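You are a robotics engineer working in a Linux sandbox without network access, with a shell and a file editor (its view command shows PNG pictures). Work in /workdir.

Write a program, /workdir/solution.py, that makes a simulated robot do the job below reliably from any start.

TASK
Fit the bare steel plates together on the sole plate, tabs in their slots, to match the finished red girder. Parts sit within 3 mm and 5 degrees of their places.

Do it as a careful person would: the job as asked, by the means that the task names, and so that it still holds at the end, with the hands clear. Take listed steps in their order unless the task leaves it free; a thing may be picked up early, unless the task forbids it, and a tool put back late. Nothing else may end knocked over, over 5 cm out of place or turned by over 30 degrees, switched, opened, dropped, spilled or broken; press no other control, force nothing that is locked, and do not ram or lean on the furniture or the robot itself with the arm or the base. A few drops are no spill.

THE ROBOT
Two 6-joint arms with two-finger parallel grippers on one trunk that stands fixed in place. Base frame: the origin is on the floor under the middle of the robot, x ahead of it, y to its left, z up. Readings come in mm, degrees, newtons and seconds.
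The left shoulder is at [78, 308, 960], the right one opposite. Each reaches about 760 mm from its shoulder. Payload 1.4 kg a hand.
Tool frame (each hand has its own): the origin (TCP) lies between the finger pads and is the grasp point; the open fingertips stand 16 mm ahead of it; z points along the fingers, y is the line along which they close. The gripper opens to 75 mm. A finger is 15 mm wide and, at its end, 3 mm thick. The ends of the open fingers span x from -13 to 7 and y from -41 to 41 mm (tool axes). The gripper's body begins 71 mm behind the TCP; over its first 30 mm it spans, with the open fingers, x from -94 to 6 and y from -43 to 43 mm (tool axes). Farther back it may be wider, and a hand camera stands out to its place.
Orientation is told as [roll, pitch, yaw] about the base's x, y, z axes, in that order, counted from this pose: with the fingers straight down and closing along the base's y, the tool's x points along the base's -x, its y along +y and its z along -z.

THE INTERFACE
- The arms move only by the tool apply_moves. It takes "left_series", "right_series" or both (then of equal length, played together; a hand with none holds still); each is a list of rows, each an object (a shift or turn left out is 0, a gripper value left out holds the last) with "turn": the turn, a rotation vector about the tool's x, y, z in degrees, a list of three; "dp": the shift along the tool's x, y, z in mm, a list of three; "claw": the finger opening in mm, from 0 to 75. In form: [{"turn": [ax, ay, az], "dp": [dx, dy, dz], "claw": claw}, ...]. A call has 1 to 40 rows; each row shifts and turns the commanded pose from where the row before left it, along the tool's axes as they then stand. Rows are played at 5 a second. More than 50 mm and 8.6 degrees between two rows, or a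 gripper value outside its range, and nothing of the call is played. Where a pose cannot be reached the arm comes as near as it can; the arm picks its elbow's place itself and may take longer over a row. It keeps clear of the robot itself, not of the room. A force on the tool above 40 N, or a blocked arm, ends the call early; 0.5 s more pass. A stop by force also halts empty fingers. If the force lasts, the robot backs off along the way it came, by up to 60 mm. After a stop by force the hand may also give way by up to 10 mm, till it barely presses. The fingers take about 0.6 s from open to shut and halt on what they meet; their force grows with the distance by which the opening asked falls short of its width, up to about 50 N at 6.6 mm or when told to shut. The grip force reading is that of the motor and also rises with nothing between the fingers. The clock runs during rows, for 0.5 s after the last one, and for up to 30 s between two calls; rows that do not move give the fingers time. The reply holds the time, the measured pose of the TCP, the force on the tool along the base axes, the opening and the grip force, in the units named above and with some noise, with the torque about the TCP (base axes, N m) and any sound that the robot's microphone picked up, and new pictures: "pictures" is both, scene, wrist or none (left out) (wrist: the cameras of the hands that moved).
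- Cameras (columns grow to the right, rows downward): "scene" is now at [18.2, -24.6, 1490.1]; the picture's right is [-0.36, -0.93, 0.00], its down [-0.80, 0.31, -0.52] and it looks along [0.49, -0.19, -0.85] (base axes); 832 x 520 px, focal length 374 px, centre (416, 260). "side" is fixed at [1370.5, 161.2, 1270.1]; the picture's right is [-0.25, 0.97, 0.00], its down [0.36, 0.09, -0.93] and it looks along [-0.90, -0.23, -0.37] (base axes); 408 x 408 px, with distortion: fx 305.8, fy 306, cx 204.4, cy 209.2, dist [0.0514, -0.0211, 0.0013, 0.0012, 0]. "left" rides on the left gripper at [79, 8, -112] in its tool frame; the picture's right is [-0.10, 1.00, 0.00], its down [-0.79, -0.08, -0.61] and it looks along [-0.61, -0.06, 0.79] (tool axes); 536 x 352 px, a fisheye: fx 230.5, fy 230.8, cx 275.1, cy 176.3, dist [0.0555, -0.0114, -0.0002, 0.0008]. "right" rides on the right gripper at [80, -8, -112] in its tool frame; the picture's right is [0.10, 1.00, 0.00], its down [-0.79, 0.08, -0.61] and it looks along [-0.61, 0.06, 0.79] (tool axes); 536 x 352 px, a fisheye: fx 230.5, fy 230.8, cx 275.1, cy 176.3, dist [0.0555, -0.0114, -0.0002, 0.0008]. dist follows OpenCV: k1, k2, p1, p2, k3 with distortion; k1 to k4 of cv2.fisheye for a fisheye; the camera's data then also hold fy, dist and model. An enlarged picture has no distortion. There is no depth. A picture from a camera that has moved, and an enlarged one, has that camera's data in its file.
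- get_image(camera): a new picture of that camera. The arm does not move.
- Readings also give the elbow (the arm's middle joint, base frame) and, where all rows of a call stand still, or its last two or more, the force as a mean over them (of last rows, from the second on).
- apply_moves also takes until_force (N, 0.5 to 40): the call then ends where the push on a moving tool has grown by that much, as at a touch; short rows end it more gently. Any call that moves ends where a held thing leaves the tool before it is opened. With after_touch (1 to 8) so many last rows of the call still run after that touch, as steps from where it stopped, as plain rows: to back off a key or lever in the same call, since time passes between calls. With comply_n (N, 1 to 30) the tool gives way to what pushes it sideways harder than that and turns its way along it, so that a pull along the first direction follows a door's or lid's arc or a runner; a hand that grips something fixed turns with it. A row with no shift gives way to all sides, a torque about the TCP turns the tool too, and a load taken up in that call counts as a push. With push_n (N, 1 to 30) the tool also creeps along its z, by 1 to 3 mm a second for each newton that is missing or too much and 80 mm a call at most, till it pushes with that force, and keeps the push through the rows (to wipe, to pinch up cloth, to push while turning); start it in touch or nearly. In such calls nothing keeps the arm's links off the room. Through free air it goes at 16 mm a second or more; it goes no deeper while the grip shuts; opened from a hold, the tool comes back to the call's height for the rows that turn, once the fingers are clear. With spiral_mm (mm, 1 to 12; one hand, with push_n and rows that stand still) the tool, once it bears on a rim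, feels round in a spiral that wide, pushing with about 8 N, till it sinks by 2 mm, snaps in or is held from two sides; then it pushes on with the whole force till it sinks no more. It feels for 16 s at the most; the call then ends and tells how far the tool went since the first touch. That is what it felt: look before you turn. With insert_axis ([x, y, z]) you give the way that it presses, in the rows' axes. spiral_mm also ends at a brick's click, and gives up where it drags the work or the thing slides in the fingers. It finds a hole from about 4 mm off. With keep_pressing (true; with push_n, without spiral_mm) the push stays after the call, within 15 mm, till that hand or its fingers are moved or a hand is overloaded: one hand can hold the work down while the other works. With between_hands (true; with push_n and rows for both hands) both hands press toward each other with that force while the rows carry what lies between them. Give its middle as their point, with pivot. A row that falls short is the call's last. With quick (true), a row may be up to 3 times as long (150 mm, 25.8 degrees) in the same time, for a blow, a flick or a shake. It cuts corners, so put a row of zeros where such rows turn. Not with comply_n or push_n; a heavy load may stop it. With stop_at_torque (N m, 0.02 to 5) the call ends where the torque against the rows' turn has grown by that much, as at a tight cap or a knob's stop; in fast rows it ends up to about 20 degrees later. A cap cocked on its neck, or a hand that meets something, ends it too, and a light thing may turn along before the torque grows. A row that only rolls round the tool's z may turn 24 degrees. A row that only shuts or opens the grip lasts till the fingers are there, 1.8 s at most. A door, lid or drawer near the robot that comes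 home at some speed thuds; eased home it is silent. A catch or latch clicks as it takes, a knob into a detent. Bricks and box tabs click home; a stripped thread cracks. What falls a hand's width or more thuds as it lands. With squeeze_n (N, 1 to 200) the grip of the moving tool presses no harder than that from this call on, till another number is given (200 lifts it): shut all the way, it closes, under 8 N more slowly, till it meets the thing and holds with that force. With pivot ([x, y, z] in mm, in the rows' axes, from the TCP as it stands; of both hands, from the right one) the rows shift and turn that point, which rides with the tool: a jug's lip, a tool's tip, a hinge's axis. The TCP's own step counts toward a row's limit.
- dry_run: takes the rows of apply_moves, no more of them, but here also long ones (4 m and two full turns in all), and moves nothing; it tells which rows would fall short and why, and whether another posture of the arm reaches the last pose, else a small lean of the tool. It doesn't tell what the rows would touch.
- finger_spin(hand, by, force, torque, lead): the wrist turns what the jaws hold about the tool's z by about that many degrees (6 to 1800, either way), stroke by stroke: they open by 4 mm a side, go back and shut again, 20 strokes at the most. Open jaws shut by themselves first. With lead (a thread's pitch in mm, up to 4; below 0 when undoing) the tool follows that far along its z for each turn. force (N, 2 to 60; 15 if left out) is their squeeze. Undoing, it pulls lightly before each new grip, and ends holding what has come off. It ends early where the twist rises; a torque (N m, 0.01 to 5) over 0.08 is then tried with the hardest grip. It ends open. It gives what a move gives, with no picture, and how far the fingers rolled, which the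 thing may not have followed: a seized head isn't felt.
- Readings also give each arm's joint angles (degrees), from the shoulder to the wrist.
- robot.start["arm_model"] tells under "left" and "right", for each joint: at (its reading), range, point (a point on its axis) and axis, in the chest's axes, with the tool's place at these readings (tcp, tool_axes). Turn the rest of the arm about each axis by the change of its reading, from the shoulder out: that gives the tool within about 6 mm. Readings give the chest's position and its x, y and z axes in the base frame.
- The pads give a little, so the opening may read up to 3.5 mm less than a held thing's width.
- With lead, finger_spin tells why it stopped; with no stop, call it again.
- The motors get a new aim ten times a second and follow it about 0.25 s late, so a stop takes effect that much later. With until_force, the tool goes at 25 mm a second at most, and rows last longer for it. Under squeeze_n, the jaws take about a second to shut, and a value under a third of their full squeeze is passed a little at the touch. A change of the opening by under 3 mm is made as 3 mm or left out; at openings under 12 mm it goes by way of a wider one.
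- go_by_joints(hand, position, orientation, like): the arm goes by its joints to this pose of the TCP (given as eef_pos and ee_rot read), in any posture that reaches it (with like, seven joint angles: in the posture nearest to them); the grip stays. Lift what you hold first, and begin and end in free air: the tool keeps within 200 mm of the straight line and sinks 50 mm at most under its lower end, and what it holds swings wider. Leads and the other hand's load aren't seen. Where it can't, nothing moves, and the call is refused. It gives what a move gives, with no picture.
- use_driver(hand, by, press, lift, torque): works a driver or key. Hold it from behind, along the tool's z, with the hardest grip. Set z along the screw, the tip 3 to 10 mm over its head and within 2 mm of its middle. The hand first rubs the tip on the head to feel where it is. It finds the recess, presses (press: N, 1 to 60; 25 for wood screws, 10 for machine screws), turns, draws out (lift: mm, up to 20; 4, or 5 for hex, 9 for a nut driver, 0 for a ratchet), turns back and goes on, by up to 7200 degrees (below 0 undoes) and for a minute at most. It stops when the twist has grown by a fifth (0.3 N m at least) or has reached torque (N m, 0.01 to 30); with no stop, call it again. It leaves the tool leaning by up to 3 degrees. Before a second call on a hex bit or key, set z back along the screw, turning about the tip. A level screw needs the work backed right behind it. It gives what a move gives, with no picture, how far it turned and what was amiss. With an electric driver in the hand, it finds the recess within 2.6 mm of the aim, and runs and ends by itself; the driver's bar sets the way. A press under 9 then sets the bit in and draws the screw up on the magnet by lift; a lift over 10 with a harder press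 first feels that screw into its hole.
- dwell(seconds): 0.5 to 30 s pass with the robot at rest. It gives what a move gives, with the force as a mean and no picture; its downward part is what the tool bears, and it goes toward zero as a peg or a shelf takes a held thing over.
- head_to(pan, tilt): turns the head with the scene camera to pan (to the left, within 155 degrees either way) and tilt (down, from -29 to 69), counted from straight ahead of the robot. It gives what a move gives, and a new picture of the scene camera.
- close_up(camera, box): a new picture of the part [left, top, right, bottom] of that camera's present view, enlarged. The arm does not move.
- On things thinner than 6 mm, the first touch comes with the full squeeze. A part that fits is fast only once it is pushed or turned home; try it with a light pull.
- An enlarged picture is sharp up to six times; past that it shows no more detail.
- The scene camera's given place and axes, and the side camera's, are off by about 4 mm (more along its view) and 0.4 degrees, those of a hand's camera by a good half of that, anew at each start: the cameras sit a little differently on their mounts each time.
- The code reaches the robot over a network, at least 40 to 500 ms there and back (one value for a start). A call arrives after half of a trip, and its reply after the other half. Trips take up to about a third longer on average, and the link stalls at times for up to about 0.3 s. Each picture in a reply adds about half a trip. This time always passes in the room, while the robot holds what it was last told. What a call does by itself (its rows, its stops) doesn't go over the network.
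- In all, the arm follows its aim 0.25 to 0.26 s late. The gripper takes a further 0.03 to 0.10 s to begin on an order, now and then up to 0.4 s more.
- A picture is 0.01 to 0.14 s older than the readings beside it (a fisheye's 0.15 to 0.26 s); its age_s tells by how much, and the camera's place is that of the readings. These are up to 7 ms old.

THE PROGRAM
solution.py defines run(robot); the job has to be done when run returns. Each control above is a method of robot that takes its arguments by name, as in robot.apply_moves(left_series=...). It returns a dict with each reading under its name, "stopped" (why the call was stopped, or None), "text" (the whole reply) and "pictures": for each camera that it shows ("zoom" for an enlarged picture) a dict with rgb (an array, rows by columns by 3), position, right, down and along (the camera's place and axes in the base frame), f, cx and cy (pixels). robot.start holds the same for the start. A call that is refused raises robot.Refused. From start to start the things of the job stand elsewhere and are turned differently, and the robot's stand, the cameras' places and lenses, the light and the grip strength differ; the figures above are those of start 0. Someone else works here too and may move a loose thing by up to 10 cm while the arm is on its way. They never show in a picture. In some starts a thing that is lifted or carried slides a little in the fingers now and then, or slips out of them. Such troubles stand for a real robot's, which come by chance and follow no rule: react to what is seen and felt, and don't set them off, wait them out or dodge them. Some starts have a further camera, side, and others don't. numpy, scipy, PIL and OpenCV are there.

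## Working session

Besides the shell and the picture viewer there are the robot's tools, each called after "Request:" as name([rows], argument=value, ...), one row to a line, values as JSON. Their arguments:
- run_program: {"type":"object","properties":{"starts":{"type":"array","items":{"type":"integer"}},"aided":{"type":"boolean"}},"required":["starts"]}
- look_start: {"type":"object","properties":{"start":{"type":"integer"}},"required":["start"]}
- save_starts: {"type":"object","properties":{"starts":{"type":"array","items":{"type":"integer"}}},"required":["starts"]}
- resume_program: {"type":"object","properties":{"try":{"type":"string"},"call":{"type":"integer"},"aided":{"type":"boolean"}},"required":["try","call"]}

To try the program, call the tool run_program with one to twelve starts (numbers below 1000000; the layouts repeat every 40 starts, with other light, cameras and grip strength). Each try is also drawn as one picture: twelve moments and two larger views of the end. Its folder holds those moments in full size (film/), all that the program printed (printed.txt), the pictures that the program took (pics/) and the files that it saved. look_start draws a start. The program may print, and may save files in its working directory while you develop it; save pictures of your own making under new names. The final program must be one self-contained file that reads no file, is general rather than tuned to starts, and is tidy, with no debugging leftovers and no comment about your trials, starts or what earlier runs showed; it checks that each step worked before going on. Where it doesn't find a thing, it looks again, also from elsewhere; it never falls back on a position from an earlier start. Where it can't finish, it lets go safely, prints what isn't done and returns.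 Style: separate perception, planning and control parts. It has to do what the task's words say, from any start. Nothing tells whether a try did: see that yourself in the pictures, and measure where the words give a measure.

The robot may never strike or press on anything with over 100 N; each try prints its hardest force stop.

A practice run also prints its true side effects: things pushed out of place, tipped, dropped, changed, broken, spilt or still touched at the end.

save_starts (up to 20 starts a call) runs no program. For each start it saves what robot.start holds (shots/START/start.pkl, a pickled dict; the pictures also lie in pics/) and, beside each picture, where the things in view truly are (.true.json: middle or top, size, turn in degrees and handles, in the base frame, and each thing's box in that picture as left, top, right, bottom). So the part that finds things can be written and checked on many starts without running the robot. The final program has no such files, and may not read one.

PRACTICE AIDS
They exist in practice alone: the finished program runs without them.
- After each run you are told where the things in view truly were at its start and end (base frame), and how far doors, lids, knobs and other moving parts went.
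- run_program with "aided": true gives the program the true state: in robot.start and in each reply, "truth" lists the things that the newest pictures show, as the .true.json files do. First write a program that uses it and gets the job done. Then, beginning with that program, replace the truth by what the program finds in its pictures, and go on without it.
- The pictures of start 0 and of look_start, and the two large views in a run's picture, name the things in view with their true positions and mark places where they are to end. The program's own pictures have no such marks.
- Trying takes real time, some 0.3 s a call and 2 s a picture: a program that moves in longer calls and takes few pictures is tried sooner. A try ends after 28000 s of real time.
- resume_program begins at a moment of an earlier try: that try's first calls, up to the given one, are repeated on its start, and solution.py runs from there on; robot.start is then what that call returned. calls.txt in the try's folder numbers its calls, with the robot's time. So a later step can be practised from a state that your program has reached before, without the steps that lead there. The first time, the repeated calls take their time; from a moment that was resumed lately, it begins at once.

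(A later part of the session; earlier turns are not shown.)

```bash
cd /workdir; cat src/60_arm.py src/70_work.py dev/base2.py dev/e8.py
```

```text
# ---------------------------------------------------------------------------
# Control: one soft arm
# ---------------------------------------------------------------------------

JOINT_STIFFNESS = 1000 * np.radians([80, 80, 80, 10, 10, 10])  # N mm for a degree
JOINT_PLAY = np.array([0.2, 0.28, 0.1, 0.1, 0.12, 0.1])  # degrees that friction holds a joint back
ROW_SECONDS = 0.2
ROWS_PER_CALL = 40
ZERO = np.zeros(3)


class Trouble(Exception):
    """A step did not work out."""


def rest(count):
    return [{"dp": [0.0, 0.0, 0.0]}] * count


class Arm:
    """Drives the tool to true poses, allowing for the joints' give, friction and offsets."""

    def __init__(self, robot, side):
        self.robot, self.side, self.reply = robot, side, robot.start
        self.kinematics = Kinematics(robot.start, side)
        self.calibration = Calibration(self.kinematics)
        self.hand = Node(local=self.read())
        self.camera = Node(local=inverse(self.read()) @ camera_pose(robot.start["pictures"][side]), parent=self.hand)
        self.load = None
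        self.restart_from(self.read())

    def restart_from(self, command):
        self.command, self.aim = command, self.kinematics.joints(command)
        self.heading, self.trim, self.give = np.zeros((3, 6))

    def read(self):
        turn = Rotation.from_euler("xyz", self.reply[self.side + "_ee_rot"], degrees=True)
        return pose(self.reply[self.side + "_eef_pos"], turn.as_rotvec(degrees=True)) @ FINGERS_DOWN

    @property
    def joints(self):
        return self.kinematics.joints(self.read())

    @property
    def opening(self):
        return self.reply[self.side + "_width"]

    def take_reply(self, reply):
        self.reply = reply
        self.hand.local = self.calibration.tool(self.joints)

    def play(self, rows):
        for first in range(0, len(rows), ROWS_PER_CALL):
            self.take_reply(self.robot.apply_moves(**{self.side + "_series": rows[first:first + ROWS_PER_CALL]}))
            if self.reply["stopped"] or any("out of reach" in key for key in self.reply):
                self.restart_from(self.read())
                raise Trouble(self.reply["stopped"] or f"the {self.side} arm fell short of a pose")

    def deflection(self, joints, force, point):
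        """How far the joints give when they bear the load and exert a force at a point of the tool frame."""
        tool, jacobian = self.kinematics.forward(joints + self.calibration.state[:6])
        efforts = [(force, point)]
        if self.load:
            efforts.append((UP * NEWTONS[self.load.shape], apply(self.load.local, self.load.shape.middle)))
        torque = np.zeros(6)
        for effort, place in efforts:
            effort = effort @ tool[:3, :3]
            torque += np.degrees(effort @ jacobian[:3]) + np.cross(place, effort) @ jacobian[3:]
        return torque / JOINT_STIFFNESS

    def row_to(self, aim, give):
        """The row that takes the joints to aim while they give by so much."""
        self.heading = np.clip(self.heading + (aim + give - self.aim - self.give) / 0.1, -1, 1)
        self.aim, self.give = aim, give
        joints = np.clip(aim + give + self.trim + JOINT_PLAY * self.heading, *self.kinematics.limits.T)
        command = self.kinematics.forward(joints)[0]
        step, self.command = offset(self.command, command), command
        return {"dp": step[:3].tolist(), "turn": step[3:].tolist()}

    def rows_along(self, aims, force=ZERO, point=ZERO):
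        """Rows through these joint readings, over the first few of which the force builds up."""
        before = self.give - self.deflection(self.aim, force, point)
        ramp = int(np.abs(before / (1, 1, 1, 2, 2, 2)).max() / 0.5) + 1
        aims = list(aims) + [aims[-1]] * (ramp - len(aims))
        return [self.row_to(aim, self.deflection(aim, force, point) + before * max(0, 1 - (i + 1) / ramp))
                for i, aim in enumerate(aims)]

    def rows_toward(self, goal, speed, force=ZERO, point=ZERO):
        """Rows along the straight line to a true pose, at speed in millimetres a second."""
        start = self.calibration.tool(self.aim)
        shares = np.linspace(0, 1, int(travel(start, goal) / (speed * ROW_SECONDS)) + 2)[1:]
        return self.rows_along([self.calibration.joints(between(start, goal, share)) for share in shares], force, point)

    def move(self, *goals, speed=50, force=ZERO, point=ZERO):
        self.play([row for goal in goals for row in self.rows_toward(goal, speed, force, point)] + rest(1))

    def follow(self, route):
        """Goes through the joint readings of a route, with a gentle start and stop."""
        corners = [self.aim, *route]
        path = np.vstack([np.linspace(first, second, 9) for first, second in zip(corners, corners[1:])])
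        tools = [self.kinematics.forward(joints)[0] for joints in path]
        lengths = np.cumsum([0] + [travel(first, second) + 1e-6 for first, second in zip(tools, tools[1:])])
        phase = np.linspace(0, 1, int(lengths[-1] / 20) + 3)[1:]
        stops = lengths[-1] * (phase - (0.55 * np.sin(2 * np.pi * phase) + 0.15 * np.sin(4 * np.pi * phase)) / (2 * np.pi))
        self.give, self.trim = self.give + self.trim, np.zeros(6)
        self.play(self.rows_along(np.array([np.interp(stops, lengths, column) for column in path.T]).T) + rest(2))

    def accept_position(self):
        """Takes the joints' readings as the aim that the present command achieves."""
        self.trim = np.clip(self.trim + self.aim - self.joints, -1.5, 1.5)
        self.aim = self.joints

    def relax(self):
        """Stops pushing and bearing, so that the hand stays put when the fingers open."""
        self.load = None
        self.aim, self.give, self.trim = self.joints, self.aim + self.give + self.trim - self.joints, np.zeros(6)
        rows = self.rows_along([self.aim])
        self.heading = np.zeros(6)
        self.play(rows + [self.row_to(self.aim, self.give)])

    def grip(self, opening):
        self.play([{"claw": float(opening)}] + rest(1))

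    def park(self):
        """Goes from free air to a pose beside the robot, out of the head camera's view."""
        position = self.kinematics.base + (110, np.sign(self.kinematics.base[1]) * 220, 40)
        self.restart_from(pose(position) @ FINGERS_DOWN)
        self.take_reply(self.robot.go_by_joints(hand=self.side, position=position.tolist(), orientation=[0, 0, 0],
                                                like=np.insert(self.aim, 2, 0).tolist()))

    def view(self, box=None):
        """A new picture of the hand's camera, or of the part of it in the box."""
        reply = self.robot.close_up(camera=self.side, box=box) if box else self.robot.get_image(camera=self.side)
        return View(reply["pictures"]["zoom" if box else self.side], self.camera)


# ---------------------------------------------------------------------------
# Control: picking plates up and fitting them
# ---------------------------------------------------------------------------

MOUTH = {WEB: 9, STIFFENER: 31.3, FLANGE: 5.4, END_PLATE: 9, CLEAT: 5.4, GUSSET: 19.1}
LAP_TOP = {STIFFENER: 64, GUSSET: 52}
TOUCH = 1.8  # newtons


class Worker:
    """One arm at work in the scene."""

    def __init__(self, arm, scene):
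        self.arm, self.scene = arm, scene

    def go(self, goal):
        arm = self.arm
        arm.follow(plan_route(arm.calibration, arm.calibration.tool(arm.aim), goal, hand_spheres(arm.opening, arm.load),
                              self.scene.bodies(arm.load), self.scene.bench_height))

    def look(self, support, swing=0):
        """Finds the hand's true pose from a picture of a support and what stands on it."""
        arm = self.arm
        view = arm.view()
        mask_fingers(view, arm.opening)
        fit = locate_hand(view, self.scene.landmarks(support), self.scene.bodies(), swing)
        arm.calibration.learn(arm.joints, arm.hand.local)
        return view

    def settle(self, goal, support, tolerance, tries=4):
        """Corrects the tool's place until the camera finds it near enough to the goal."""
        for attempt in range(tries):
            view = self.look(support)
            self.arm.accept_position()
            miss = goal[:3, 3] - self.arm.hand.local[:3, 3]
            if np.linalg.norm(miss * (1, 1, 0.5)) < tolerance or attempt == tries - 1:
                return view
            self.arm.move(goal)

    def pick(self, plate, grasp):
        arm, support = self.arm, plate.parent
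        arm.grip(grasp.opening)
        self.go(above(arm.calibration, plate.world @ grasp.tool, 55))
        view = self.look(support, swing=5)
        Fit([view], [plate], self.scene.bodies(), {plate: (2, 1, 0.1, 0.5, 0.1, 1)})
        tool = plate.world @ grasp.tool
        near = raised(tool, plate.shape.high[2] - apply(grasp.tool, (0, 0, 16))[2] + 5)
        arm.accept_position()
        arm.move(near)
        self.settle(near, support, 1.3 if grasp.opening - grasp.width < 8 else 4)
        arm.move(tool, speed=30)
        self.settle(tool, support, 1.8, tries=3)
        arm.grip(0)
        if abs(arm.opening - grasp.width) > 2.5:
            raise Trouble(f"the fingers missed the {plate.shape.name}")
        view = self.look(support)
        Fit([view], [plate], self.scene.bodies(), {plate: (1, 1, 0.1, 2, 0.1, 1)})
        plate.hang_on(arm.hand)
        P('   grasp dev',offset(inverse(grasp.tool),plate.local))
        arm.load = plate
        tool = arm.hand.local
        arm.accept_position()
        arm.move(tool, raised(tool, RACK_LIFT), speed=25)
        self.check_load(grasp)

    def check_load(self, grasp):
        if abs(self.arm.opening - grasp.width) > 2.5:
            raise Trouble(f"the {self.arm.load.shape.name} slipped out of the fingers")

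    def see_load(self, view):
        plate=self.arm.load;b=plate.local
        F=Fit([view], [plate], self.scene.bodies(), {plate: (1.5, 1, 1.5, 1, 1, 1)},(5,3,2))
        P('   inhand',offset(b,plate.local),round(F.support(),2),F.count(plate),r2(F.doubt(plate)))

    def place(self, target, grasp):
        arm, plate, support = self.arm, self.arm.load, target.parent
        shape = plate.shape
        mouth = MOUTH[shape] if support else 0
        top = LAP_TOP.get(shape, mouth) if support else 0
        outward = np.sign(target.local[:3, 3] @ target.local[:3, 1]) if shape is END_PLATE and support else 0

        def tool_for(x=0, y=0, z=0, turn=(0, 0, 0)):
            return target.world @ pose((x, y, z), turn) @ inverse(plate.local)

        def miss():
            return offset(target.world, plate.world)

        swing = 0
        if top > mouth:
            swing = max((0, 6, -6, 12, -12, 18, -18), key=lambda a: min(8, arm.calibration.slack(tool_for(z=top + 8, turn=(0, a, 0)))))
        hover = tool_for(y=outward * 7, z=top + 7 + abs(swing) / 3, turn=(0, swing, 0))
        self.go(above(arm.calibration, tool_for(y=outward * 28, z=top + 7, turn=(0, swing, 0)), 22))
        self.check_load(grasp)
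        self.see_load(self.look(support, swing=5))
        z=arm.view([195, 20, 355, 180]);mask_fingers(z,arm.opening);self.see_load(z)
        hover = tool_for(y=outward * 7, z=top + 7 + abs(swing) / 3, turn=(0, swing, 0))
        arm.accept_position()
        arm.move(hover, speed=30)
        self.settle(hover, support, 1.8)
        foot = plate.local[:3, 3]
        shift = np.zeros(6)
        shift[1] = 1.5 * outward
        if top > mouth:
            arm.move(tool_for(z=top - 8, turn=(0, swing * 0.6, 0)), speed=25);P('   miss',miss())
            arm.move(tool_for(z=mouth + 6), speed=25);P('   miss',miss())

        def press(newtons=TOUCH, wobble=()):
            goals = [tool_for(shift[0], shift[1], mouth, shift[3:] + (0, 0, w)) for w in (*wobble, 0)]
            arm.move(*goals, speed=15, force=-UP * newtons, point=foot)

        for touch in range(6):
            arm.play(arm.rows_toward(tool_for(shift[0], shift[1], mouth, shift[3:]), 40, UP * 1.2, foot) + rest(1))
            press()
            way, base = 0, shift[1]
            for step in range(14):
                self.look(support)
                e = miss();P('   miss',e,'shift',shift)
                if e[2] < mouth - 2.5 or abs(e[0]) > 1.8 or not support or (step == 0 and abs(e[1]) > 3):
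                    break
                if way == 0 or e[1] * way > 1.5:
                    way = -np.sign(e[1])
                shift[1] += 3 * way
                shift[5] -= 0.7 * e[5]
                press()
            if e[2] < mouth - 2.5 or not support:
                break
            shift[0] -= 0.8 * e[0]
            shift[1] = base - (0.8 * e[1] if step == 0 else 0)
        else:
            raise Trouble("no entry")
        for i in range(4):
            w = 0 if i == 0 else 1.5
            arm.move(*[tool_for(turn=t) for t in ([(w, 0, w), (-w, w, -w), (0, -w, 0)] if w else [])], tool_for(), speed=20, force=-UP * (TOUCH + i), point=foot)
            self.look(support)
            e = miss();P('   seat',e)
            if e[2] < 1.5:
                break
        arm.relax()
        self.look(support);P('   relaxed',miss())
        arm.grip(grasp.opening)
        plate.parent, plate.local = support, target.local
        arm.move(raised(arm.hand.local, 15), above(arm.calibration, arm.hand.local, 38), speed=30)
        view = self.look(support)
        F=Fit([view], [plate], self.scene.bodies(), {plate: (1, 1, 1, 3, 1, 3)})
        P('RESULT',shape.name,offset(target.local,plate.local),round(F.support(),2))


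import pickle,time,traceback
np.set_printoptions(precision=1,suppress=True,linewidth=200)
def desc(T): return np.r_[T[:3,3],Rotation.from_matrix((T@FINGERS_DOWN)[:3,:3]).as_euler('xyz',degrees=True)]
def truth_nodes(T):
    S={'sole plate':SOLE,'slotted web':WEB,'stiffener':STIFFENER,'girder end plate':END_PLATE,'flange plate':FLANGE,'purlin cleat':CLEAT,'slotted gusset':GUSSET}
    N=[]
    for t in T:
        if t['name'] in S:
            x,y,_=t['centre']
            if t['name']=='slotted gusset': x=round(x/50)*50
            N.append(Node(S[t['name']],level_pose(x,y,t['foot_top_z'][0],t['yaw'])))
    w=[n for n in N if n.shape is WEB][0].local[:2,3]
    N+=[Node(WEB_RACK,level_pose(*w,740,-90)),Node(CLEAT_RACK,level_pose(*(w+(-150,0)),740)),Node(PLATE_RACK,level_pose(*(w+(-100,590)),740)),Node(BEARER,level_pose(*(w+(-215,310)),740,-90))]
    return N
LOG=[];OUT=open('out.txt','w')
def P(*a): print(*a,file=OUT,flush=True)
def r2(a): return np.round(a,2).tolist()
_take=Arm.take_reply
def take(s,reply):
    _take(s,reply);h=s.side
    LOG.append(dict(tag='move',hand=h,cmd=s.command.copy(),aim=s.aim.copy(),give=s.give.copy(),trim=s.trim.copy(),heading=s.heading.copy(),reply=dict(reply)))
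    A=s.kinematics.forward(s.aim)[0]
    P(len(LOG)-1,h[0],desc(s.hand.local),'err',desc(s.read())-desc(A),'F',reply[h+'_contact_force'],'w',s.opening,reply['stopped'] or '',*[reply[k] for k in reply if 'reach' in k or 'sound' in k])
Arm.take_reply=take
_vi=View.__init__
def vi(s,p,c):
    _vi(s,p,c);LOG.append(dict(tag='pic',pic=p,cam=c.local.copy(),hand=None if c.parent is None else c.parent.local.copy()));s.n=len(LOG)-1
View.__init__=vi
_lh=locate_hand
def locate_hand(view,*a,**k):
    h=view.camera.parent;h0=h.local;t=time.time();F=_lh(view,*a,**k)
    LOG[view.n].update(fit=h.local.copy(),bodies=[(b.shape.name,b.world.copy()) for b in a[1]])
    P(view.n,'  look jump',desc(h.local)-desc(h0),round(F.support(),2),sum(len(c.points) for c in F.contours),'%.1fs'%(time.time()-t));return F
def truth_scene(T):
    N=truth_nodes(T);by=lambda s:[n for n in N if n.shape is s][0];w=by(WEB).local[:2,3]
    fx=[by(s) for s in (WEB_RACK,CLEAT_RACK,PLATE_RACK,BEARER)]+[Node(SAMPLE,level_pose(w[0]+200,w[1]+290,740,-102))]
    pl=[n for n in N if n not in fx and n.shape is not SOLE]
    for n in pl: n.hang_on(by({WEB:WEB_RACK,FLANGE:BEARER,CLEAT:CLEAT_RACK,GUSSET:CLEAT_RACK}.get(n.shape,PLATE_RACK)))
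    return Scene(by(SOLE),fx,pl)
def run(robot):
    LOG.append(dict(tag='start',reply=dict(robot.start)))
    N=truth_scene(robot.start['truth'])
    try: main(robot,Arm(robot,'left'),Arm(robot,'right'),N)
    finally: pickle.dump(LOG,open('log.pkl','wb'))
def main(robot,L,R,scene):
    W={a.side:Worker(a,scene) for a in (L,R)}
    for a in (L,R): a.park()
    home={a.side:a.hand.local for a in (L,R)}
    for a,s in ((L,PLATE_RACK),(R,CLEAT_RACK)):
        r=[n for n in scene.fixtures if n.shape is s][0]
        W[a.side].go(fingertips_at(r.local[:3,3]+(-50,0,150),0,20))
        m=a.camera.local;P('cal',calibrate_mount(a.view(FINGER_BOX),a.opening),a.camera.local[:3,3]-m[:3,3]);W[a.side].look(None,8);P(a.calibration.state)
        if a is L: W['left'].go(home['left'])
    pl=TransferPlanner(scene,{a.side:a.calibration for a in (L,R)});active='right'
    for i,(shape,place) in enumerate(PLACES):
        while True:
            t=time.time();T=pl.next_transfer([p for p in scene.plates if p.shape is shape and p.parent is not scene.sole],[p for s,p in PLACES[i:] if s is shape])
            if T is None: P('NO PLAN',shape.name);break
            P('=====',shape.name,T.side,desc(T.grasp.tool),T.grasp.width,'sole' if T.target.parent else twist(T.target.local),'%.1fs'%(time.time()-t))
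            if T.side!=active: W[active].go(home[active]);active=T.side
            W[active].pick(T.plate,T.grasp);W[active].place(T.target,T.grasp)
            if T.target.parent: break
    W[active].go(home[active])
```

Request:
run_program(starts=[36,1], aided=true)

```text
start 36: the program ran to its end; ended at 664 s after 427 calls; force stops 0; side effects: none; picture: runs/011_start36/film.png
truly, at the start (base frame, mm): sole plate middle [434.0, -100.0, 745.0], turned -77.0 degrees; slotted web middle [500.0, -390.0, 787.0], turned -90.0 degrees; stiffener middle [400.0, 250.0, 780.0], turned 0.0 degrees; stiffener middle [400.0, 200.0, 780.0], turned 0.0 degrees; stiffener middle [400.0, 100.0, 780.0], turned 0.0 degrees; girder end plate middle [400.0, 300.0, 793.0], turned 0.0 degrees; girder end plate middle [400.0, 150.0, 793.0], turned 0.0 degrees; flange plate middle [285.0, -80.0, 765.0], turned -90.0 degrees; purlin cleat middle [350.0, -365.0, 777.0], turned 0.0 degrees; purlin cleat middle [350.0, -415.0, 777.0], turned 0.0 degrees; slotted gusset middle [350.0, -315.0, 771.0], turned 0.0 degrees; slotted gusset middle [350.0, -465.0, 771.0], turned 0.0 degrees
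truly, at the end (base frame, mm): sole plate middle [434.0, -100.0, 745.0], turned -77.0 degrees; slotted web middle [434.0, -99.0, 780.0], turned -77.0 degrees; stiffener middle [434.0, -100.0, 782.0], turned 13.0 degrees; stiffener middle [420.0, -41.0, 782.0], turned 13.0 degrees; stiffener middle [447.0, -158.0, 782.0], turned 13.0 degrees; girder end plate middle [408.0, 11.0, 786.0], turned 13.0 degrees; girder end plate middle [456.0, -220.0, 784.0], turned 13.0 degrees; flange plate middle [434.0, -99.0, 817.0], turned -77.0 degrees; purlin cleat middle [451.0, -176.0, 843.0], turned 13.0 degrees; purlin cleat middle [416.0, -21.0, 843.0], turned 13.0 degrees; slotted gusset middle [447.0, -157.0, 843.0], turned -78.0 degrees; slotted gusset middle [420.0, -41.0, 843.0], turned 102.0 degrees

start 1: the program ran to its end; ended at 538 s after 348 calls; force stops 0; side effects: none; picture: runs/011_start1/film.png
truly, at the start (base frame, mm): sole plate middle [406.0, 31.0, 745.0], turned 90.0 degrees; slotted web middle [500.0, -240.0, 787.0], turned -90.0 degrees; stiffener middle [400.0, 400.0, 780.0], turned 0.0 degrees; stiffener middle [400.0, 350.0, 780.0], turned 0.0 degrees; stiffener middle [400.0, 250.0, 780.0], turned 0.0 degrees; girder end plate middle [400.0, 450.0, 793.0], turned 0.0 degrees; girder end plate middle [400.0, 300.0, 793.0], turned 0.0 degrees; flange plate middle [285.0, 70.0, 765.0], turned -90.0 degrees; purlin cleat middle [350.0, -215.0, 777.0], turned 0.0 degrees; purlin cleat middle [350.0, -265.0, 777.0], turned 0.0 degrees; slotted gusset middle [351.0, -165.0, 771.0], turned 0.0 degrees; slotted gusset middle [351.0, -315.0, 771.0], turned 0.0 degrees
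truly, at the end (base frame, mm): sole plate middle [406.0, 31.0, 745.0], turned 90.0 degrees; slotted web middle [406.0, 31.0, 780.0], turned 90.0 degrees; stiffener middle [406.0, 31.0, 782.0], turned 0.0 degrees; stiffener middle [406.0, -29.0, 782.0], turned 1.0 degrees; stiffener middle [406.0, 91.0, 782.0], turned 0.0 degrees; girder end plate middle [406.0, -83.0, 786.0], turned 0.0 degrees; girder end plate middle [406.0, 145.0, 786.0], turned 0.0 degrees; flange plate middle [406.0, 31.0, 817.0], turned -90.0 degrees; purlin cleat middle [406.0, 110.0, 843.0], turned 0.0 degrees; purlin cleat middle [406.0, -49.0, 843.0], turned 0.0 degrees; slotted gusset middle [406.0, -29.0, 843.0], turned -90.0 degrees; slotted gusset middle [406.0, 91.0, 843.0], turned 91.0 degrees
```

View /workdir/runs/011_start36/film.png

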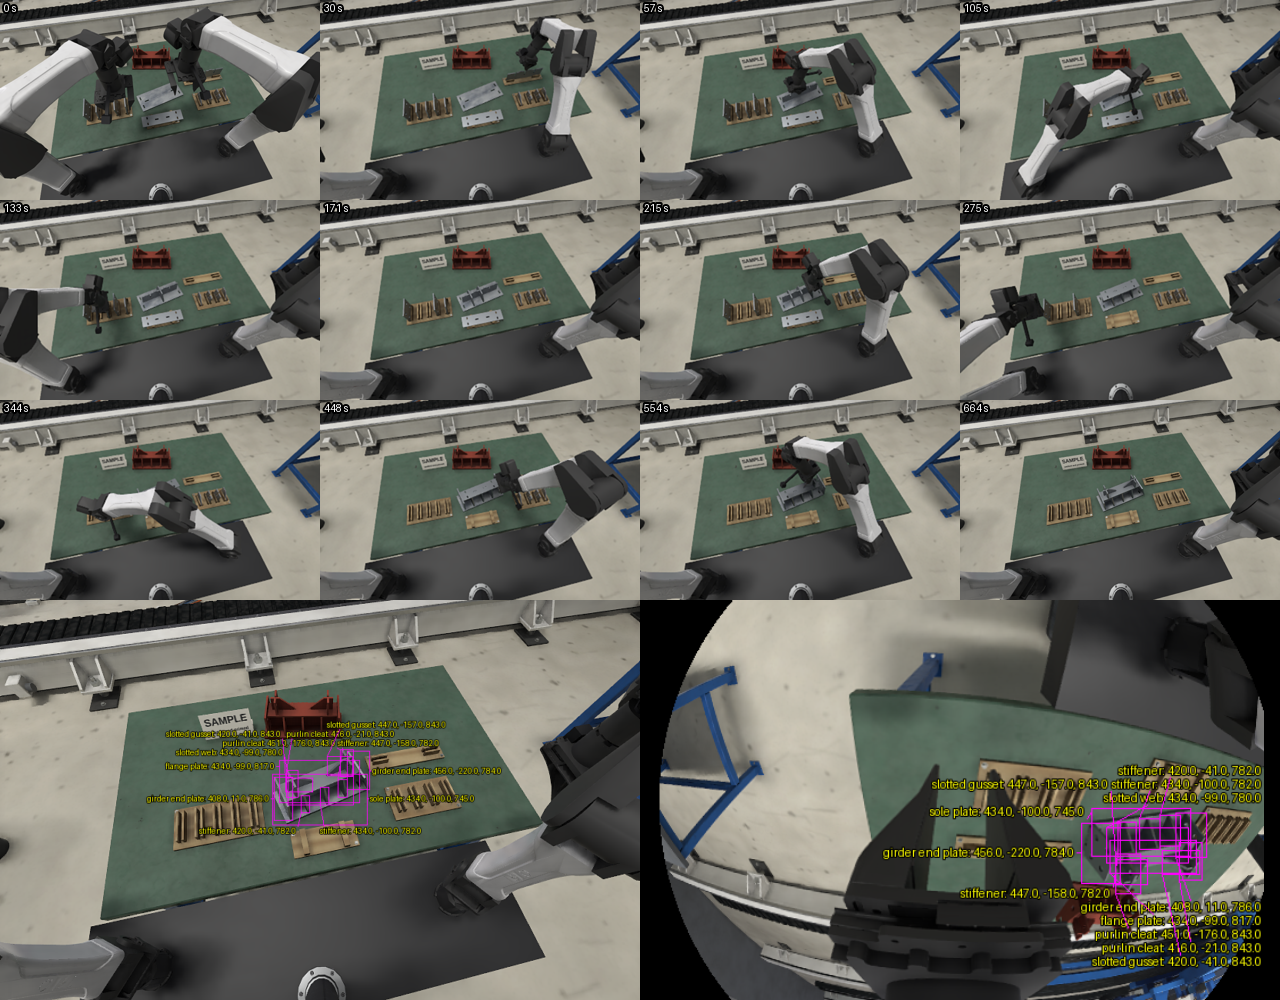

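```bash
cd /workdir; grep -E "=====|miss|seat|RESULT|inhand|relaxed|grasp dev|^cal" runs/011_start36/out.txt | cut -c1-150
```

```text
cal 0.8663830259655203 [ 1.  -0.3 -0.2]
cal 0.7924062235722017 [0.4 2.2 1.7]
===== web right [ -7.5  -0.   70.4   0.  -20.  180. ] 6.0 sole 0.7s
   grasp dev [-0.5  0.1  1.9  0.1 -0.3  0.1]
   inhand [ 0.3 -0.1  0.4 -0.1  0.1  0. ] 0.64 124 [0.93, 0.26, 0.48, 0.23, 0.38, 0.16]
   inhand [-0.5 -0.1  0.1  0.   0.2 -0.2] 0.59 319 [0.43, 0.05, 0.16, 0.05, 0.21, 0.04]
   miss [-0.  -0.3  6.1 -0.2 -0.1  0.1] shift [0. 0. 0. 0. 0. 0.]
   seat [ 0.3 -0.4  1.1  0.1  0.   0.1]
   relaxed [ 0.1 -0.4  0.4  0.1  0.1  0.1]
RESULT web [ 0.  -0.1  0.2 -0.1  0.   0.1] 0.65
===== stiffener left [-29.3   0.   52.7   0.  -40.    0. ] 6.0 sole 4.4s
   grasp dev [ 0.5 -0.1 -0.2 -0.5 -0.2 -0.1]
   inhand [ 0.3 -0.1  0.   0.2 -0.1  0.2] 0.69 46 [0.98, 0.35, 0.77, 0.51, 0.87, 0.37]
   inhand [-0.2  0.2  0.   0.4  0.1 -0.1] 0.77 118 [1.07, 0.08, 0.91, 0.15, 0.85, 0.1]
   miss [ 0.9 -0.2 55.4  0.1 -0.2 -0. ]
   miss [ 0.7  0.  38.7 -0.1 -0.2 -0. ]
   miss [-2.  -0.2 25.1  0.6  0.1  0.6] shift [0. 0. 0. 0. 0. 0.]
   seat [-0.5 -0.3  0.4 -0.3 -0.1 -0.3]
   relaxed [-0.5 -0.2  0.4 -0.3 -0.1 -0.3]
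RESULT stiffener [-0.1 -0.5 -0.2 -0.2 -0.3 -0.4] 0.64
===== stiffener left [-32.5   0.   55.4   0.  -20.    0. ] 6.0 sole 1.6s
   grasp dev [-0.5 -0.   0.3 -0.3  0.2  0.1]
   inhand [-0.2 -0.2  0.3  0.   0.2 -0.2] 0.64 38 [0.89, 0.46, 1.11, 0.51, 0.85, 0.47]
   inhand [ 0.   0.3  0.1  0.2 -0.1  0.1] 0.76 85 [0.92, 0.13, 1.15, 0.16, 0.86, 0.2]
   miss [ 1.5 -0.6 58.8 -0.2 -0.3  0.1]
   miss [ 1.   0.7 38.6 -0.  -0.2  0.2]
   miss [-0.7  1.2 28.7 -0.2  0.2  0.1] shift [0. 0. 0. 0. 0. 0.]
   seat [-0.6  0.6  0.7 -0.2  0.   0. ]
   relaxed [-0.6  0.6  0.6 -0.2 -0.   0. ]
RESULT stiffener [-0.2 -0.  -0.3 -0.3 -0.2 -0.1] 0.51
===== stiffener right [-32.5   0.   55.4   0.  -20.    0. ] 6.0 sole 0.9s
   grasp dev [ 0.6 -0.3 -1.6  0.1 -0.1 -0.3]
   inhand [ 0.5  0.1 -0.3 -0.3 -0.2  0.3] 0.75 35 [0.84, 0.42, 1.09, 0.57, 0.81, 0.61]
   inhand [ 0.1 -0.1 -0.  -0.   0.1 -0.2] 0.76 85 [0.9, 0.13, 1.16, 0.16, 0.86, 0.2]
   miss [-0.   1.  56.1  0.2 -0.   0.2]
   miss [ 0.5  1.  38.3  0.2 -0.1  0.2]
   miss [-1.2 -0.4 28.2  0.2  1.7 -0.4] shift [0. 0. 0. 0. 0. 0.]
   seat [ 0.3  0.3  1.1 -0.  -1.8 -0.1]
   relaxed [ 0.2  0.3  1.1  0.  -1.8 -0.1]
RESULT stiffener [-0.2  0.  -0.3 -0.1 -0.3 -0.1] 0.62
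===== flange plate right [-16.   0.  10.   0.   0. 180.] 58 sole 0.6s
   grasp dev [ 0.  -0.   1.2 -0.2  0.  -0.1]
   inhand [ 0.  -0.1 -0.3 -0.2  0.3 -0.2] 0.82 168 [0.2, 0.07, 0.21, 0.63, 0.17, 0.08]
   inhand [-0.2 -0.1 -0.1 -1.6 -0.6  0.2] 0.79 233 [0.07, 0.03, 0.12, 0.34, 0.16, 0.04]
   miss [-0.5 -0.6  1.8 -1.   0.7  0.3] shift [0. 0. 0. 0. 0. 0.]
   seat [-0.1 -0.5 -0.3 -0.3  0.2  0.2]
   relaxed [-0.1 -0.6 -0.4 -0.3  0.2  0.3]
RESULT flange plate [-0.  -0.1 -0.2 -0.2  0.2  0.1] 0.78
===== end plate left [-51.3   0.   80.3   0.  -40.    0. ] 6.0 sole 2.3s
   grasp dev [-0.9 -0.3 -1.  -0.3  0.1  0. ]
   inhand [-0.  -0.1  0.1  0.1 -0.  -0.1] 0.72 60 [1.11, 0.32, 0.87, 0.36, 0.74, 0.31]
   inhand [ 0.1  0.3 -0.   0.3 -0.1  0. ] 0.66 138 [1.18, 0.09, 1.0, 0.13, 0.83, 0.11]
   miss [-1.   0.5  8.3 -0.3  0.1  0.2] shift [0.  1.5 0.  0.  0.  0. ]
   miss [ 0.  -0.1  7.2  0.1  0.1 -0.1] shift [ 0.  -1.5  0.   0.   0.  -0.1]
   miss [ 0.3 -0.1  7.   0.6  0.1 -0. ] shift [ 0.  -4.5  0.   0.   0.  -0.1]
   miss [0.6 0.4 6.5 1.2 0.1 0.2] shift [ 0.  -7.5  0.   0.   0.  -0.1]
   miss [0.8 0.5 6.3 1.4 0.1 0.4] shift [  0.  -10.5   0.    0.    0.   -0.2]
   seat [ 0.7  0.   0.   0.1 -0.2 -0.1]
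   relaxed [ 0.7  0.  -0.   0.1 -0.1 -0.1]
RESULT end plate [ 0.  -0.1 -0.2  0.   0.1  0.1] 0.55
===== end plate right [-51.3   0.   80.3   0.  -40.    0. ] 6.0 sole 1.2s
   grasp dev [0.4 0.3 1.8 0.3 0.2 0.1]
   inhand [ 0.   0.   0.3  0.1 -0.  -0. ] 0.71 56 [0.95, 0.35, 0.91, 0.44, 0.78, 0.38]
   inhand [ 0.2 -0.3 -0.1 -0.3 -0.1 -0.1] 0.69 133 [1.2, 0.08, 1.03, 0.14, 0.86, 0.1]
   miss [ 0.1 -1.8  8.7 -0.   0.1 -0.1] shift [ 0.  -1.5  0.   0.   0.   0. ]
   miss [ 0.1 -1.5  8.7 -0.1  0.2 -0.3] shift [0.  1.5 0.  0.  0.  0. ]
   miss [-0.6  0.1  8.1 -0.4  0.2 -0.2] shift [0.  4.5 0.  0.  0.  0.2]
   miss [-0.7 -0.2  8.1 -0.8  0.3 -0.7] shift [0.  7.5 0.  0.  0.  0.4]
   miss [-0.7 -0.3  8.2 -0.9  0.2 -0.6] shift [ 0.  10.5  0.   0.   0.   0.9]
   miss [-0.8 -0.5  8.2 -1.3  0.3 -0.6] shift [ 0.  13.5  0.   0.   0.   1.3]
   miss [-0.6 -0.8  8.1 -1.7  0.2 -0.5] shift [ 0.  16.5  0.   0.   0.   1.7]
   miss [-0.5 -0.9  8.2 -1.7  0.1 -0.7] shift [ 0.  19.5  0.   0.   0.   2.1]
   miss [-1.  -2.   8.4 -2.6  0.2 -0.8] shift [ 0.  22.5  0.   0.   0.   2.6]
   miss [-1.2 -2.5  8.5 -3.2  0.3 -0.4] shift [ 0.  25.5  0.   0.   0.   3.1]
   miss [-1.4 -3.3  8.6 -3.8  0.4 -0.6] shift [ 0.  28.5  0.   0.   0.   3.4]
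   miss [-1.4 -3.6  8.7 -4.2  0.4 -0.6] shift [ 0.  31.5  0.   0.   0.   3.9]
   miss [-1.9 -4.1  8.8 -4.6  0.5 -0.7] shift [ 0.  34.5  0.   0.   0.   4.3]
   miss [-0.   0.3  8.5  0.2  0.1  4.5] shift [ 1.5 -1.5  0.   0.   0.   4.3]
   miss [ 0.5 -0.9  8.2  0.7  0.4  1.5] shift [ 1.5 -4.5  0.   0.   0.   1.1]
   miss [ 0.6 -1.2  8.2  0.8  0.4  1.1] shift [ 1.5 -7.5  0.   0.   0.   0. ]
   miss [ 0.6 -1.   8.2  1.4  0.4  0.4] shift [  1.5 -10.5   0.    0.    0.   -0.7]
   miss [ 0.5 -1.2  8.4  1.9  0.3  0.4] shift [  1.5 -13.5   0.    0.    0.   -1. ]
   miss [  0.6 -11.    8.6   1.3   0.2  -0.6] shift [  1.5 -16.5   0.    0.    0.   -1.3]
   miss [  0.7 -13.5   8.5   0.7   0.2  -0.8] shift [  1.5 -13.5   0.    0.    0.   -0.9]
   miss [  0.9 -12.1   8.5   0.    0.1  -0.4] shift [  1.5 -10.5   0.    0.    0.   -0.3]
   miss [  0.9 -11.5   8.5  -0.3   0.3  -0.5] shift [ 1.5 -7.5  0.   0.   0.  -0. ]
   miss [ 1.3 -9.3  8.4 -0.2  0.1 -0.3] shift [ 1.5 -4.5  0.   0.   0.   0.4]
   miss [ 0.9 -5.1  8.4 -0.2  0.2  0.1] shift [ 1.5 -1.5  0.   0.   0.   0.6]
   miss [ 0.9 -3.1  8.4 -0.4  0.1  0.1] shift [1.5 1.5 0.  0.  0.  0.5]
   miss [-0.1  0.3  7.6 -0.4  0.3  0.2] shift [1.5 4.5 0.  0.  0.  0.4]
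   miss [-0.3  0.3  7.7 -0.8  0.3 -0.1] shift [1.5 7.5 0.  0.  0.  0.3]
   miss [ 0.2 -1.9  8.4  0.2  0.4  0.5] shift [ 1.8 -1.5  0.   0.   0.   0.3]
   miss [ 0.3 -1.5  8.5 -0.1  0.4 -0.2] shift [1.8 1.5 0.  0.  0.  0. ]
   miss [-0.3  0.5  7.7 -0.4  0.5 -0.1] shift [1.8 4.5 0.  0.  0.  0.2]
   miss [-0.5  0.3  7.8 -0.7  0.5 -0.4] shift [1.8 7.5 0.  0.  0.  0.2]
   miss [-0.5  0.1  7.8 -0.9  0.5 -0.7] shift [ 1.8 10.5  0.   0.   0.   0.6]
   miss [-0.4  0.1  7.7 -1.   0.4 -0.8] shift [ 1.8 13.5  0.   0.   0.   1. ]
   miss [-0.4 -0.4  7.8 -1.3  0.4 -0.7] shift [ 1.8 16.5  0.   0.   0.   1.5]
   miss [-0.5 -0.7  8.  -1.6  0.4 -0.7] shift [ 1.8 19.5  0.   0.   0.   2. ]
   miss [-0.3 -0.9  8.  -1.7  0.4 -0.7] shift [ 1.8 22.5  0.   0.   0.   2.5]
   miss [-0.2 -1.2  8.1 -2.   0.4 -0.6] shift [ 1.8 25.5  0.   0.   0.   3. ]
   miss [-0.3 -3.   8.6 -3.6  0.5 -0.5] shift [ 1.8 28.5  0.   0.   0.   3.5]
   miss [-0.3 -3.3  8.5 -3.9  0.6 -0.7] shift [ 1.8 31.5  0.   0.   0.   3.8]
   miss [-0.  -3.5  8.5 -4.2  0.5 -0.4] shift [ 1.8 34.5  0.   0.   0.   4.3]
   miss [-0.2 -4.2  8.7 -4.8  0.6 -0.6] shift [ 1.8 37.5  0.   0.   0.   4.6]
   miss [ 0.1 -0.4  8.6  0.4  0.3  5.1] shift [ 1.9 -1.5  0.   0.   0.   5. ]
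   miss [1.4 1.5 8.3 0.2 0.3 1.7] shift [1.9 1.5 0.  0.  0.  1.4]
   miss [1.4 1.5 8.3 0.5 0.4 0.7] shift [ 1.9 -1.5  0.   0.   0.   0.2]
   miss [ 0.7 -0.4  7.7  0.6  0.4  0.3] shift [ 1.9 -4.5  0.   0.   0.  -0.3]
   miss [ 0.6 -0.4  7.7  1.3  0.4  0.3] shift [ 1.9 -7.5  0.   0.   0.  -0.5]
   miss [ 0.3 -0.7  7.9  1.9  0.4  0.3] shift [  1.9 -10.5   0.    0.    0.   -0.7]
   miss [ 0.3 -0.8  8.   2.2  0.4  0.3] shift [  1.9 -13.5   0.    0.    0.   -1. ]
   miss [ 0.5 -0.7  8.   2.7  0.4  0.3] shift [  1.9 -16.5   0.    0.    0.   -1.2]
   miss [ 0.3 -1.   8.2  3.2  0.3  0.3] shift [  1.9 -19.5   0.    0.    0.   -1.4]
   miss [ 0.3 -1.4  8.4  3.4  0.4  0.4] shift [  1.9 -22.5   0.    0.    0.   -1.6]
   miss [ -3.6 -27.5   5.9   0.2   0.7  -2.2] shift [  1.9 -25.5   0.    0.    0.   -1.9]
   seat [ -5.  -20.9  -0.9  -2.8   0.9  -1.9]
   relaxed [ -5.1 -21.   -0.8  -2.8   1.3  -2. ]
RESULT end plate [ 0.1 -0.6  0.1 -0.2 -0.1  1.5] 0.26
===== cleat right [-16.5   0.   49.4   0.  -20.    0. ] 6.0 sole 1.9s
   grasp dev [-1.5 -0.1 -0.4  0.2 -0.1  0.1]
   inhand [ 0.5  0.   0.3 -0.2  0.3  0.2] 0.77 31 [0.85, 0.33, 0.78, 0.66, 0.63, 0.71]
   inhand [ 0.1  0.1 -0.   0.1  0.  -0.2] 0.9 73 [0.62, 0.09, 1.0, 0.19, 0.54, 0.25]
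   miss [-0.3  0.1  1.9  0.3  1.2  0.1] shift [0. 0. 0. 0. 0. 0.]
   seat [ 0.7  0.1 -0.4  0.6 -0.7  0.2]
   relaxed [ 0.6  0.2 -0.4  0.6 -0.6  0.1]
RESULT cleat [-0.1 -0.   0.   0.2 -0.2 -0.2] 0.69
===== gusset right [ -9.    0.   41.9   0.  -30.    0. ] 6.0 sole 1.0s
   grasp dev [0.7 0.4 0.4 0.8 0.1 0.4]
   inhand [-0.   0.2 -0.1  0.5  0.2  0.5] 0.85 39 [1.0, 0.28, 0.67, 0.68, 0.77, 0.57]
   inhand [-0.8  0.   0.8  0.5  0.5  0. ] 0.65 78 [0.82, 0.42, 0.81, 0.57, 0.88, 0.61]
   miss [-0.4  1.1 43.8  0.2  7.2 -0.4]
   miss [-0.3  0.1 25.1  0.1  0.2 -0.4]
   miss [-0.7  0.2 13.4 -0.3  1.2  0.1] shift [0. 0. 0. 0. 0. 0.]
   seat [ 0.3  0.2  0.6  0.   0.1 -0.2]
   relaxed [ 0.3  0.1  1.  -0.5  0.1 -0.2]
RESULT gusset [ 0.3 -0.1  0.3  0.2  0.3 -0.2] 0.74
===== cleat right [-16.5   0.   49.4   0.  -20.    0. ] 6.0 sole 0.7s
   grasp dev [0.6 0.5 0.4 0.6 0.2 0.3]
   inhand [ 0.3 -0.2 -0.  -0.3  0.1 -0. ] 0.73 29 [0.89, 0.33, 0.85, 0.74, 0.8, 0.71]
   inhand [-0.1 -0.2  0.2 -0.1  0.1 -0.4] 0.89 70 [0.63, 0.1, 1.0, 0.21, 0.56, 0.26]
   miss [-0.4  0.4  1.8  0.4  0.9  0. ] shift [0. 0. 0. 0. 0. 0.]
   seat [-0.   0.4  0.4  0.6 -0.4  0. ]
   relaxed [-0.1  0.4  0.5  0.5 -0.2  0. ]
RESULT cleat [ 0.1  0.2  0.2  0.2 -0.2 -0. ] 0.71
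===== gusset right [ -9.    0.   41.9   0.  -30.    0. ] 6.0 sole 0.5s
   grasp dev [-0.7  0.5  1.5  1.  -0.1  0.7]
   inhand [ 0.1  0.3 -0.  -0.2  0.2  0.4] 0.75 38 [0.99, 0.31, 0.65, 0.73, 0.76, 0.52]
   inhand [ 1.   0.3 -1.5  0.2  0.4 -0. ] 0.77 83 [0.72, 0.09, 0.78, 0.22, 0.82, 0.13]
   miss [-0.3  0.1 43.9  0.4 -0.3 -0.3]
   miss [ 0.4  0.6 26.5  0.4 -0.3 -0.3]
   miss [-0.8  1.8 17.3  0.5 -0.2 -0.2] shift [0. 0. 0. 0. 0. 0.]
   miss [-0.7  1.7 17.4  1.1 -0.  -0.2] shift [ 0.  -3.   0.   0.   0.   0.1]
   miss [-1.3  1.7 12.2  2.1  0.1 -0.2] shift [ 0.  -6.   0.   0.   0.   0.3]
   seat [ 1.1  1.3 -1.2  0.5 -0.4  0.1]
   relaxed [ 1.4  1.3 -1.2  0.6 -0.3  0.2]
RESULT gusset [ 0.   0.2 -0.1  0.1  0.1 -0.8] 0.77
```

```bash
cd /workdir; grep -E "=====|miss.*shift|seat|RESULT|^cal" runs/011_start1/out.txt | cut -c1-110; ls runs/011_start36; du -sh runs/011_start36; df -h /workdir | tail -1; grep -n "===== end plate right" runs/011_start36/out.txt
```

```text
cal 0.8189981785475101 [-4.1  1.1  3.2]
cal 0.7504142178862283 [-1.2 -2.4  1.3]
===== web right [  7.5   0.   70.4   0.  -20.    0. ] 6.0 sole 0.8s
   miss [ 0.9  0.4  9.2 -0.2  0.1 -0. ] shift [0. 0. 0. 0. 0. 0.]
   miss [ 1.6 -0.   5.4  0.5  0.1  0.2] shift [ 0. -3.  0.  0.  0.  0.]
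   seat [ 1.8  0.2  0.9  0.4 -0.1 -0. ]
RESULT web [ 0.1  0.1  0.1  0.1 -0.1 -0. ] 0.64
===== stiffener left [ 20.2   0.   56.2   0.  -10.    0. ] 6.0 sole 3.4s
   miss [-1.5  0.  27.4  0.1  0.3 -0.1] shift [0. 0. 0. 0. 0. 0.]
   seat [-0.   0.1 -1.2  0.1  0.3 -0.2]
RESULT stiffener [-0.1 -0.1 -0.3 -0.1 -0.1 -0.3] 0.74
===== stiffener left [ 20.2   0.   56.2   0.  -10.    0. ] 6.0 sole 1.7s
   miss [-0.5  0.1 27.3  0.1 -0.1  0.5] shift [0. 0. 0. 0. 0. 0.]
   seat [ 0.5 -0.4 -1.1 -0.1 -0.3  0.5]
RESULT stiffener [ 0.2 -0.2 -0.2 -0.  -0.1  0.4] 0.72
===== stiffener left [ 20.2   0.   56.2   0.  -10.    0. ] 6.0 sole 1.3s
   miss [-0.3  1.  27.1 -0.1  0.1  0. ] shift [0. 0. 0. 0. 0. 0.]
   seat [-0.8  0.  -0.4 -0.4  0.8  0. ]
RESULT stiffener [ 0.   0.1 -0.   0.  -0.1  0. ] 0.74
===== flange plate left [16.  0. 10.  0.  0.  0.] 58 sole 0.5s
   miss [-0.1  0.8  1.9 -0.2 -0.8 -0. ] shift [0. 0. 0. 0. 0. 0.]
   seat [-0.1  0.6 -0.6 -0.1 -0.5 -0.3]
RESULT flange plate [-0.   0.2  0.1 -1.   0.  -0.3] 0.58
===== end plate left [-51.3   0.   80.3   0.  -40.    0. ] 6.0 sole 2.0s
   miss [-0.5 -0.3  7.8 -0.3  0.1  0.1] shift [ 0.  -1.5  0.   0.   0.   0. ]
   miss [-0.5 -0.3  7.7 -0.2  0.1  0. ] shift [ 0.   1.5  0.   0.   0.  -0.1]
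   miss [-0.4 -0.2  4.3 -0.7  0.4 -0. ] shift [ 0.   4.5  0.   0.   0.  -0.1]
   seat [-0.6 -0.4  1.1 -0.6  0.3 -0. ]
RESULT end plate [ 0.1  0.   0.2 -0.1  0.7  0.2] 0.62
===== end plate left [-49.    0.   81.9   0.  -30.    0. ] 6.0 sole 1.5s
   miss [ 5.1 -0.  10.  -0.3 -0.7  0.1] shift [0.  1.5 0.  0.  0.  0. ]
   miss [-2.3  0.1 10.1 -0.1 -0.6  0.1] shift [-4.1  1.5  0.   0.   0.   0. ]
   miss [-2.   0.6  9.3 -0.4  0.  -0. ] shift [-2.2  1.5  0.   0.   0.   0. ]
   miss [-0.9  0.7  7.2 -0.4 -0.2  0. ] shift [-0.6  1.   0.   0.   0.   0. ]
   miss [-0.9  0.5  6.4 -0.1 -0.   0.1] shift [-0.6 -2.   0.   0.   0.  -0. ]
   seat [-1.   0.7  1.5  0.1  0.1 -0. ]
   seat [-0.3  0.6  1.2  0.   0.3 -0.3]
RESULT end plate [ 0.3  0.2  0.   0.   0.3 -0.3] 0.41
===== cleat right [  7.    0.   48.3   0.  -30.    0. ] 6.0 sole 1.5s
   miss [ 1.1 -2.4  5.4 -0.3  0.6 -0.1] shift [0. 0. 0. 0. 0. 0.]
   miss [ 1.1 -2.2  5.3 -0.8  0.5  0. ] shift [0.  3.  0.  0.  0.  0.1]
   miss [ 0.2  0.2  4.  -1.2  1.3  0.1] shift [0.  6.  0.  0.  0.  0.1]
   miss [ 0.3  0.2  0.8 -1.8  0.4 -0.2] shift [0. 9. 0. 0. 0. 0.]
   seat [ 0.4  0.4  1.  -0.3 -0.2 -0.2]
RESULT cleat [-0.2  0.  -0.1  0.   0.3 -0.2] 0.53
===== gusset right [ -5.3   0.   41.3   0.  -40.    0. ] 6.0 sole 0.9s
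   miss [-2.4  0.4 14.4  0.5  0.7  0. ] shift [0. 0. 0. 0. 0. 0.]
   seat [ 1.4  0.  -0.9 -0.1 -0.2  0.1]
RESULT gusset [ 0.1 -0.1 -0.1 -0.   0.   0.3] 0.73
===== cleat right [-16.5   0.   49.4   0.  -20.    0. ] 6.0 sole 0.8s
   miss [-0.1 -0.3  2.   0.1  1.2  0.1] shift [0. 0. 0. 0. 0. 0.]
   seat [ 0.4 -0.3  0.3  0.6 -0.1  0. ]
RESULT cleat [ 0.1 -0.4  0.1 -0.3  0.2 -0.2] 0.64
===== gusset left [ -9.    0.   41.9   0.  -30.    0. ] 6.0 sole 0.6s
   miss [-3.  -0.5 13.  -0.5  1.5 -0.4] shift [0. 0. 0. 0. 0. 0.]
   seat [-0.7  0.6  1.  -0.3 -0.1  0.1]
RESULT gusset [-0.1 -0.1 -0.  -0.8  0.   0.1] 0.61
calls.txt
film
film.png
log.pkl
out.txt
pics
printed.txt
solution.py
160M	runs/011_start36
/dev/vda        252G  2.2G   79G   3% /
239:===== end plate right [-51.3   0.   80.3   0.  -40.    0. ] 6.0 sole 1.2s
```

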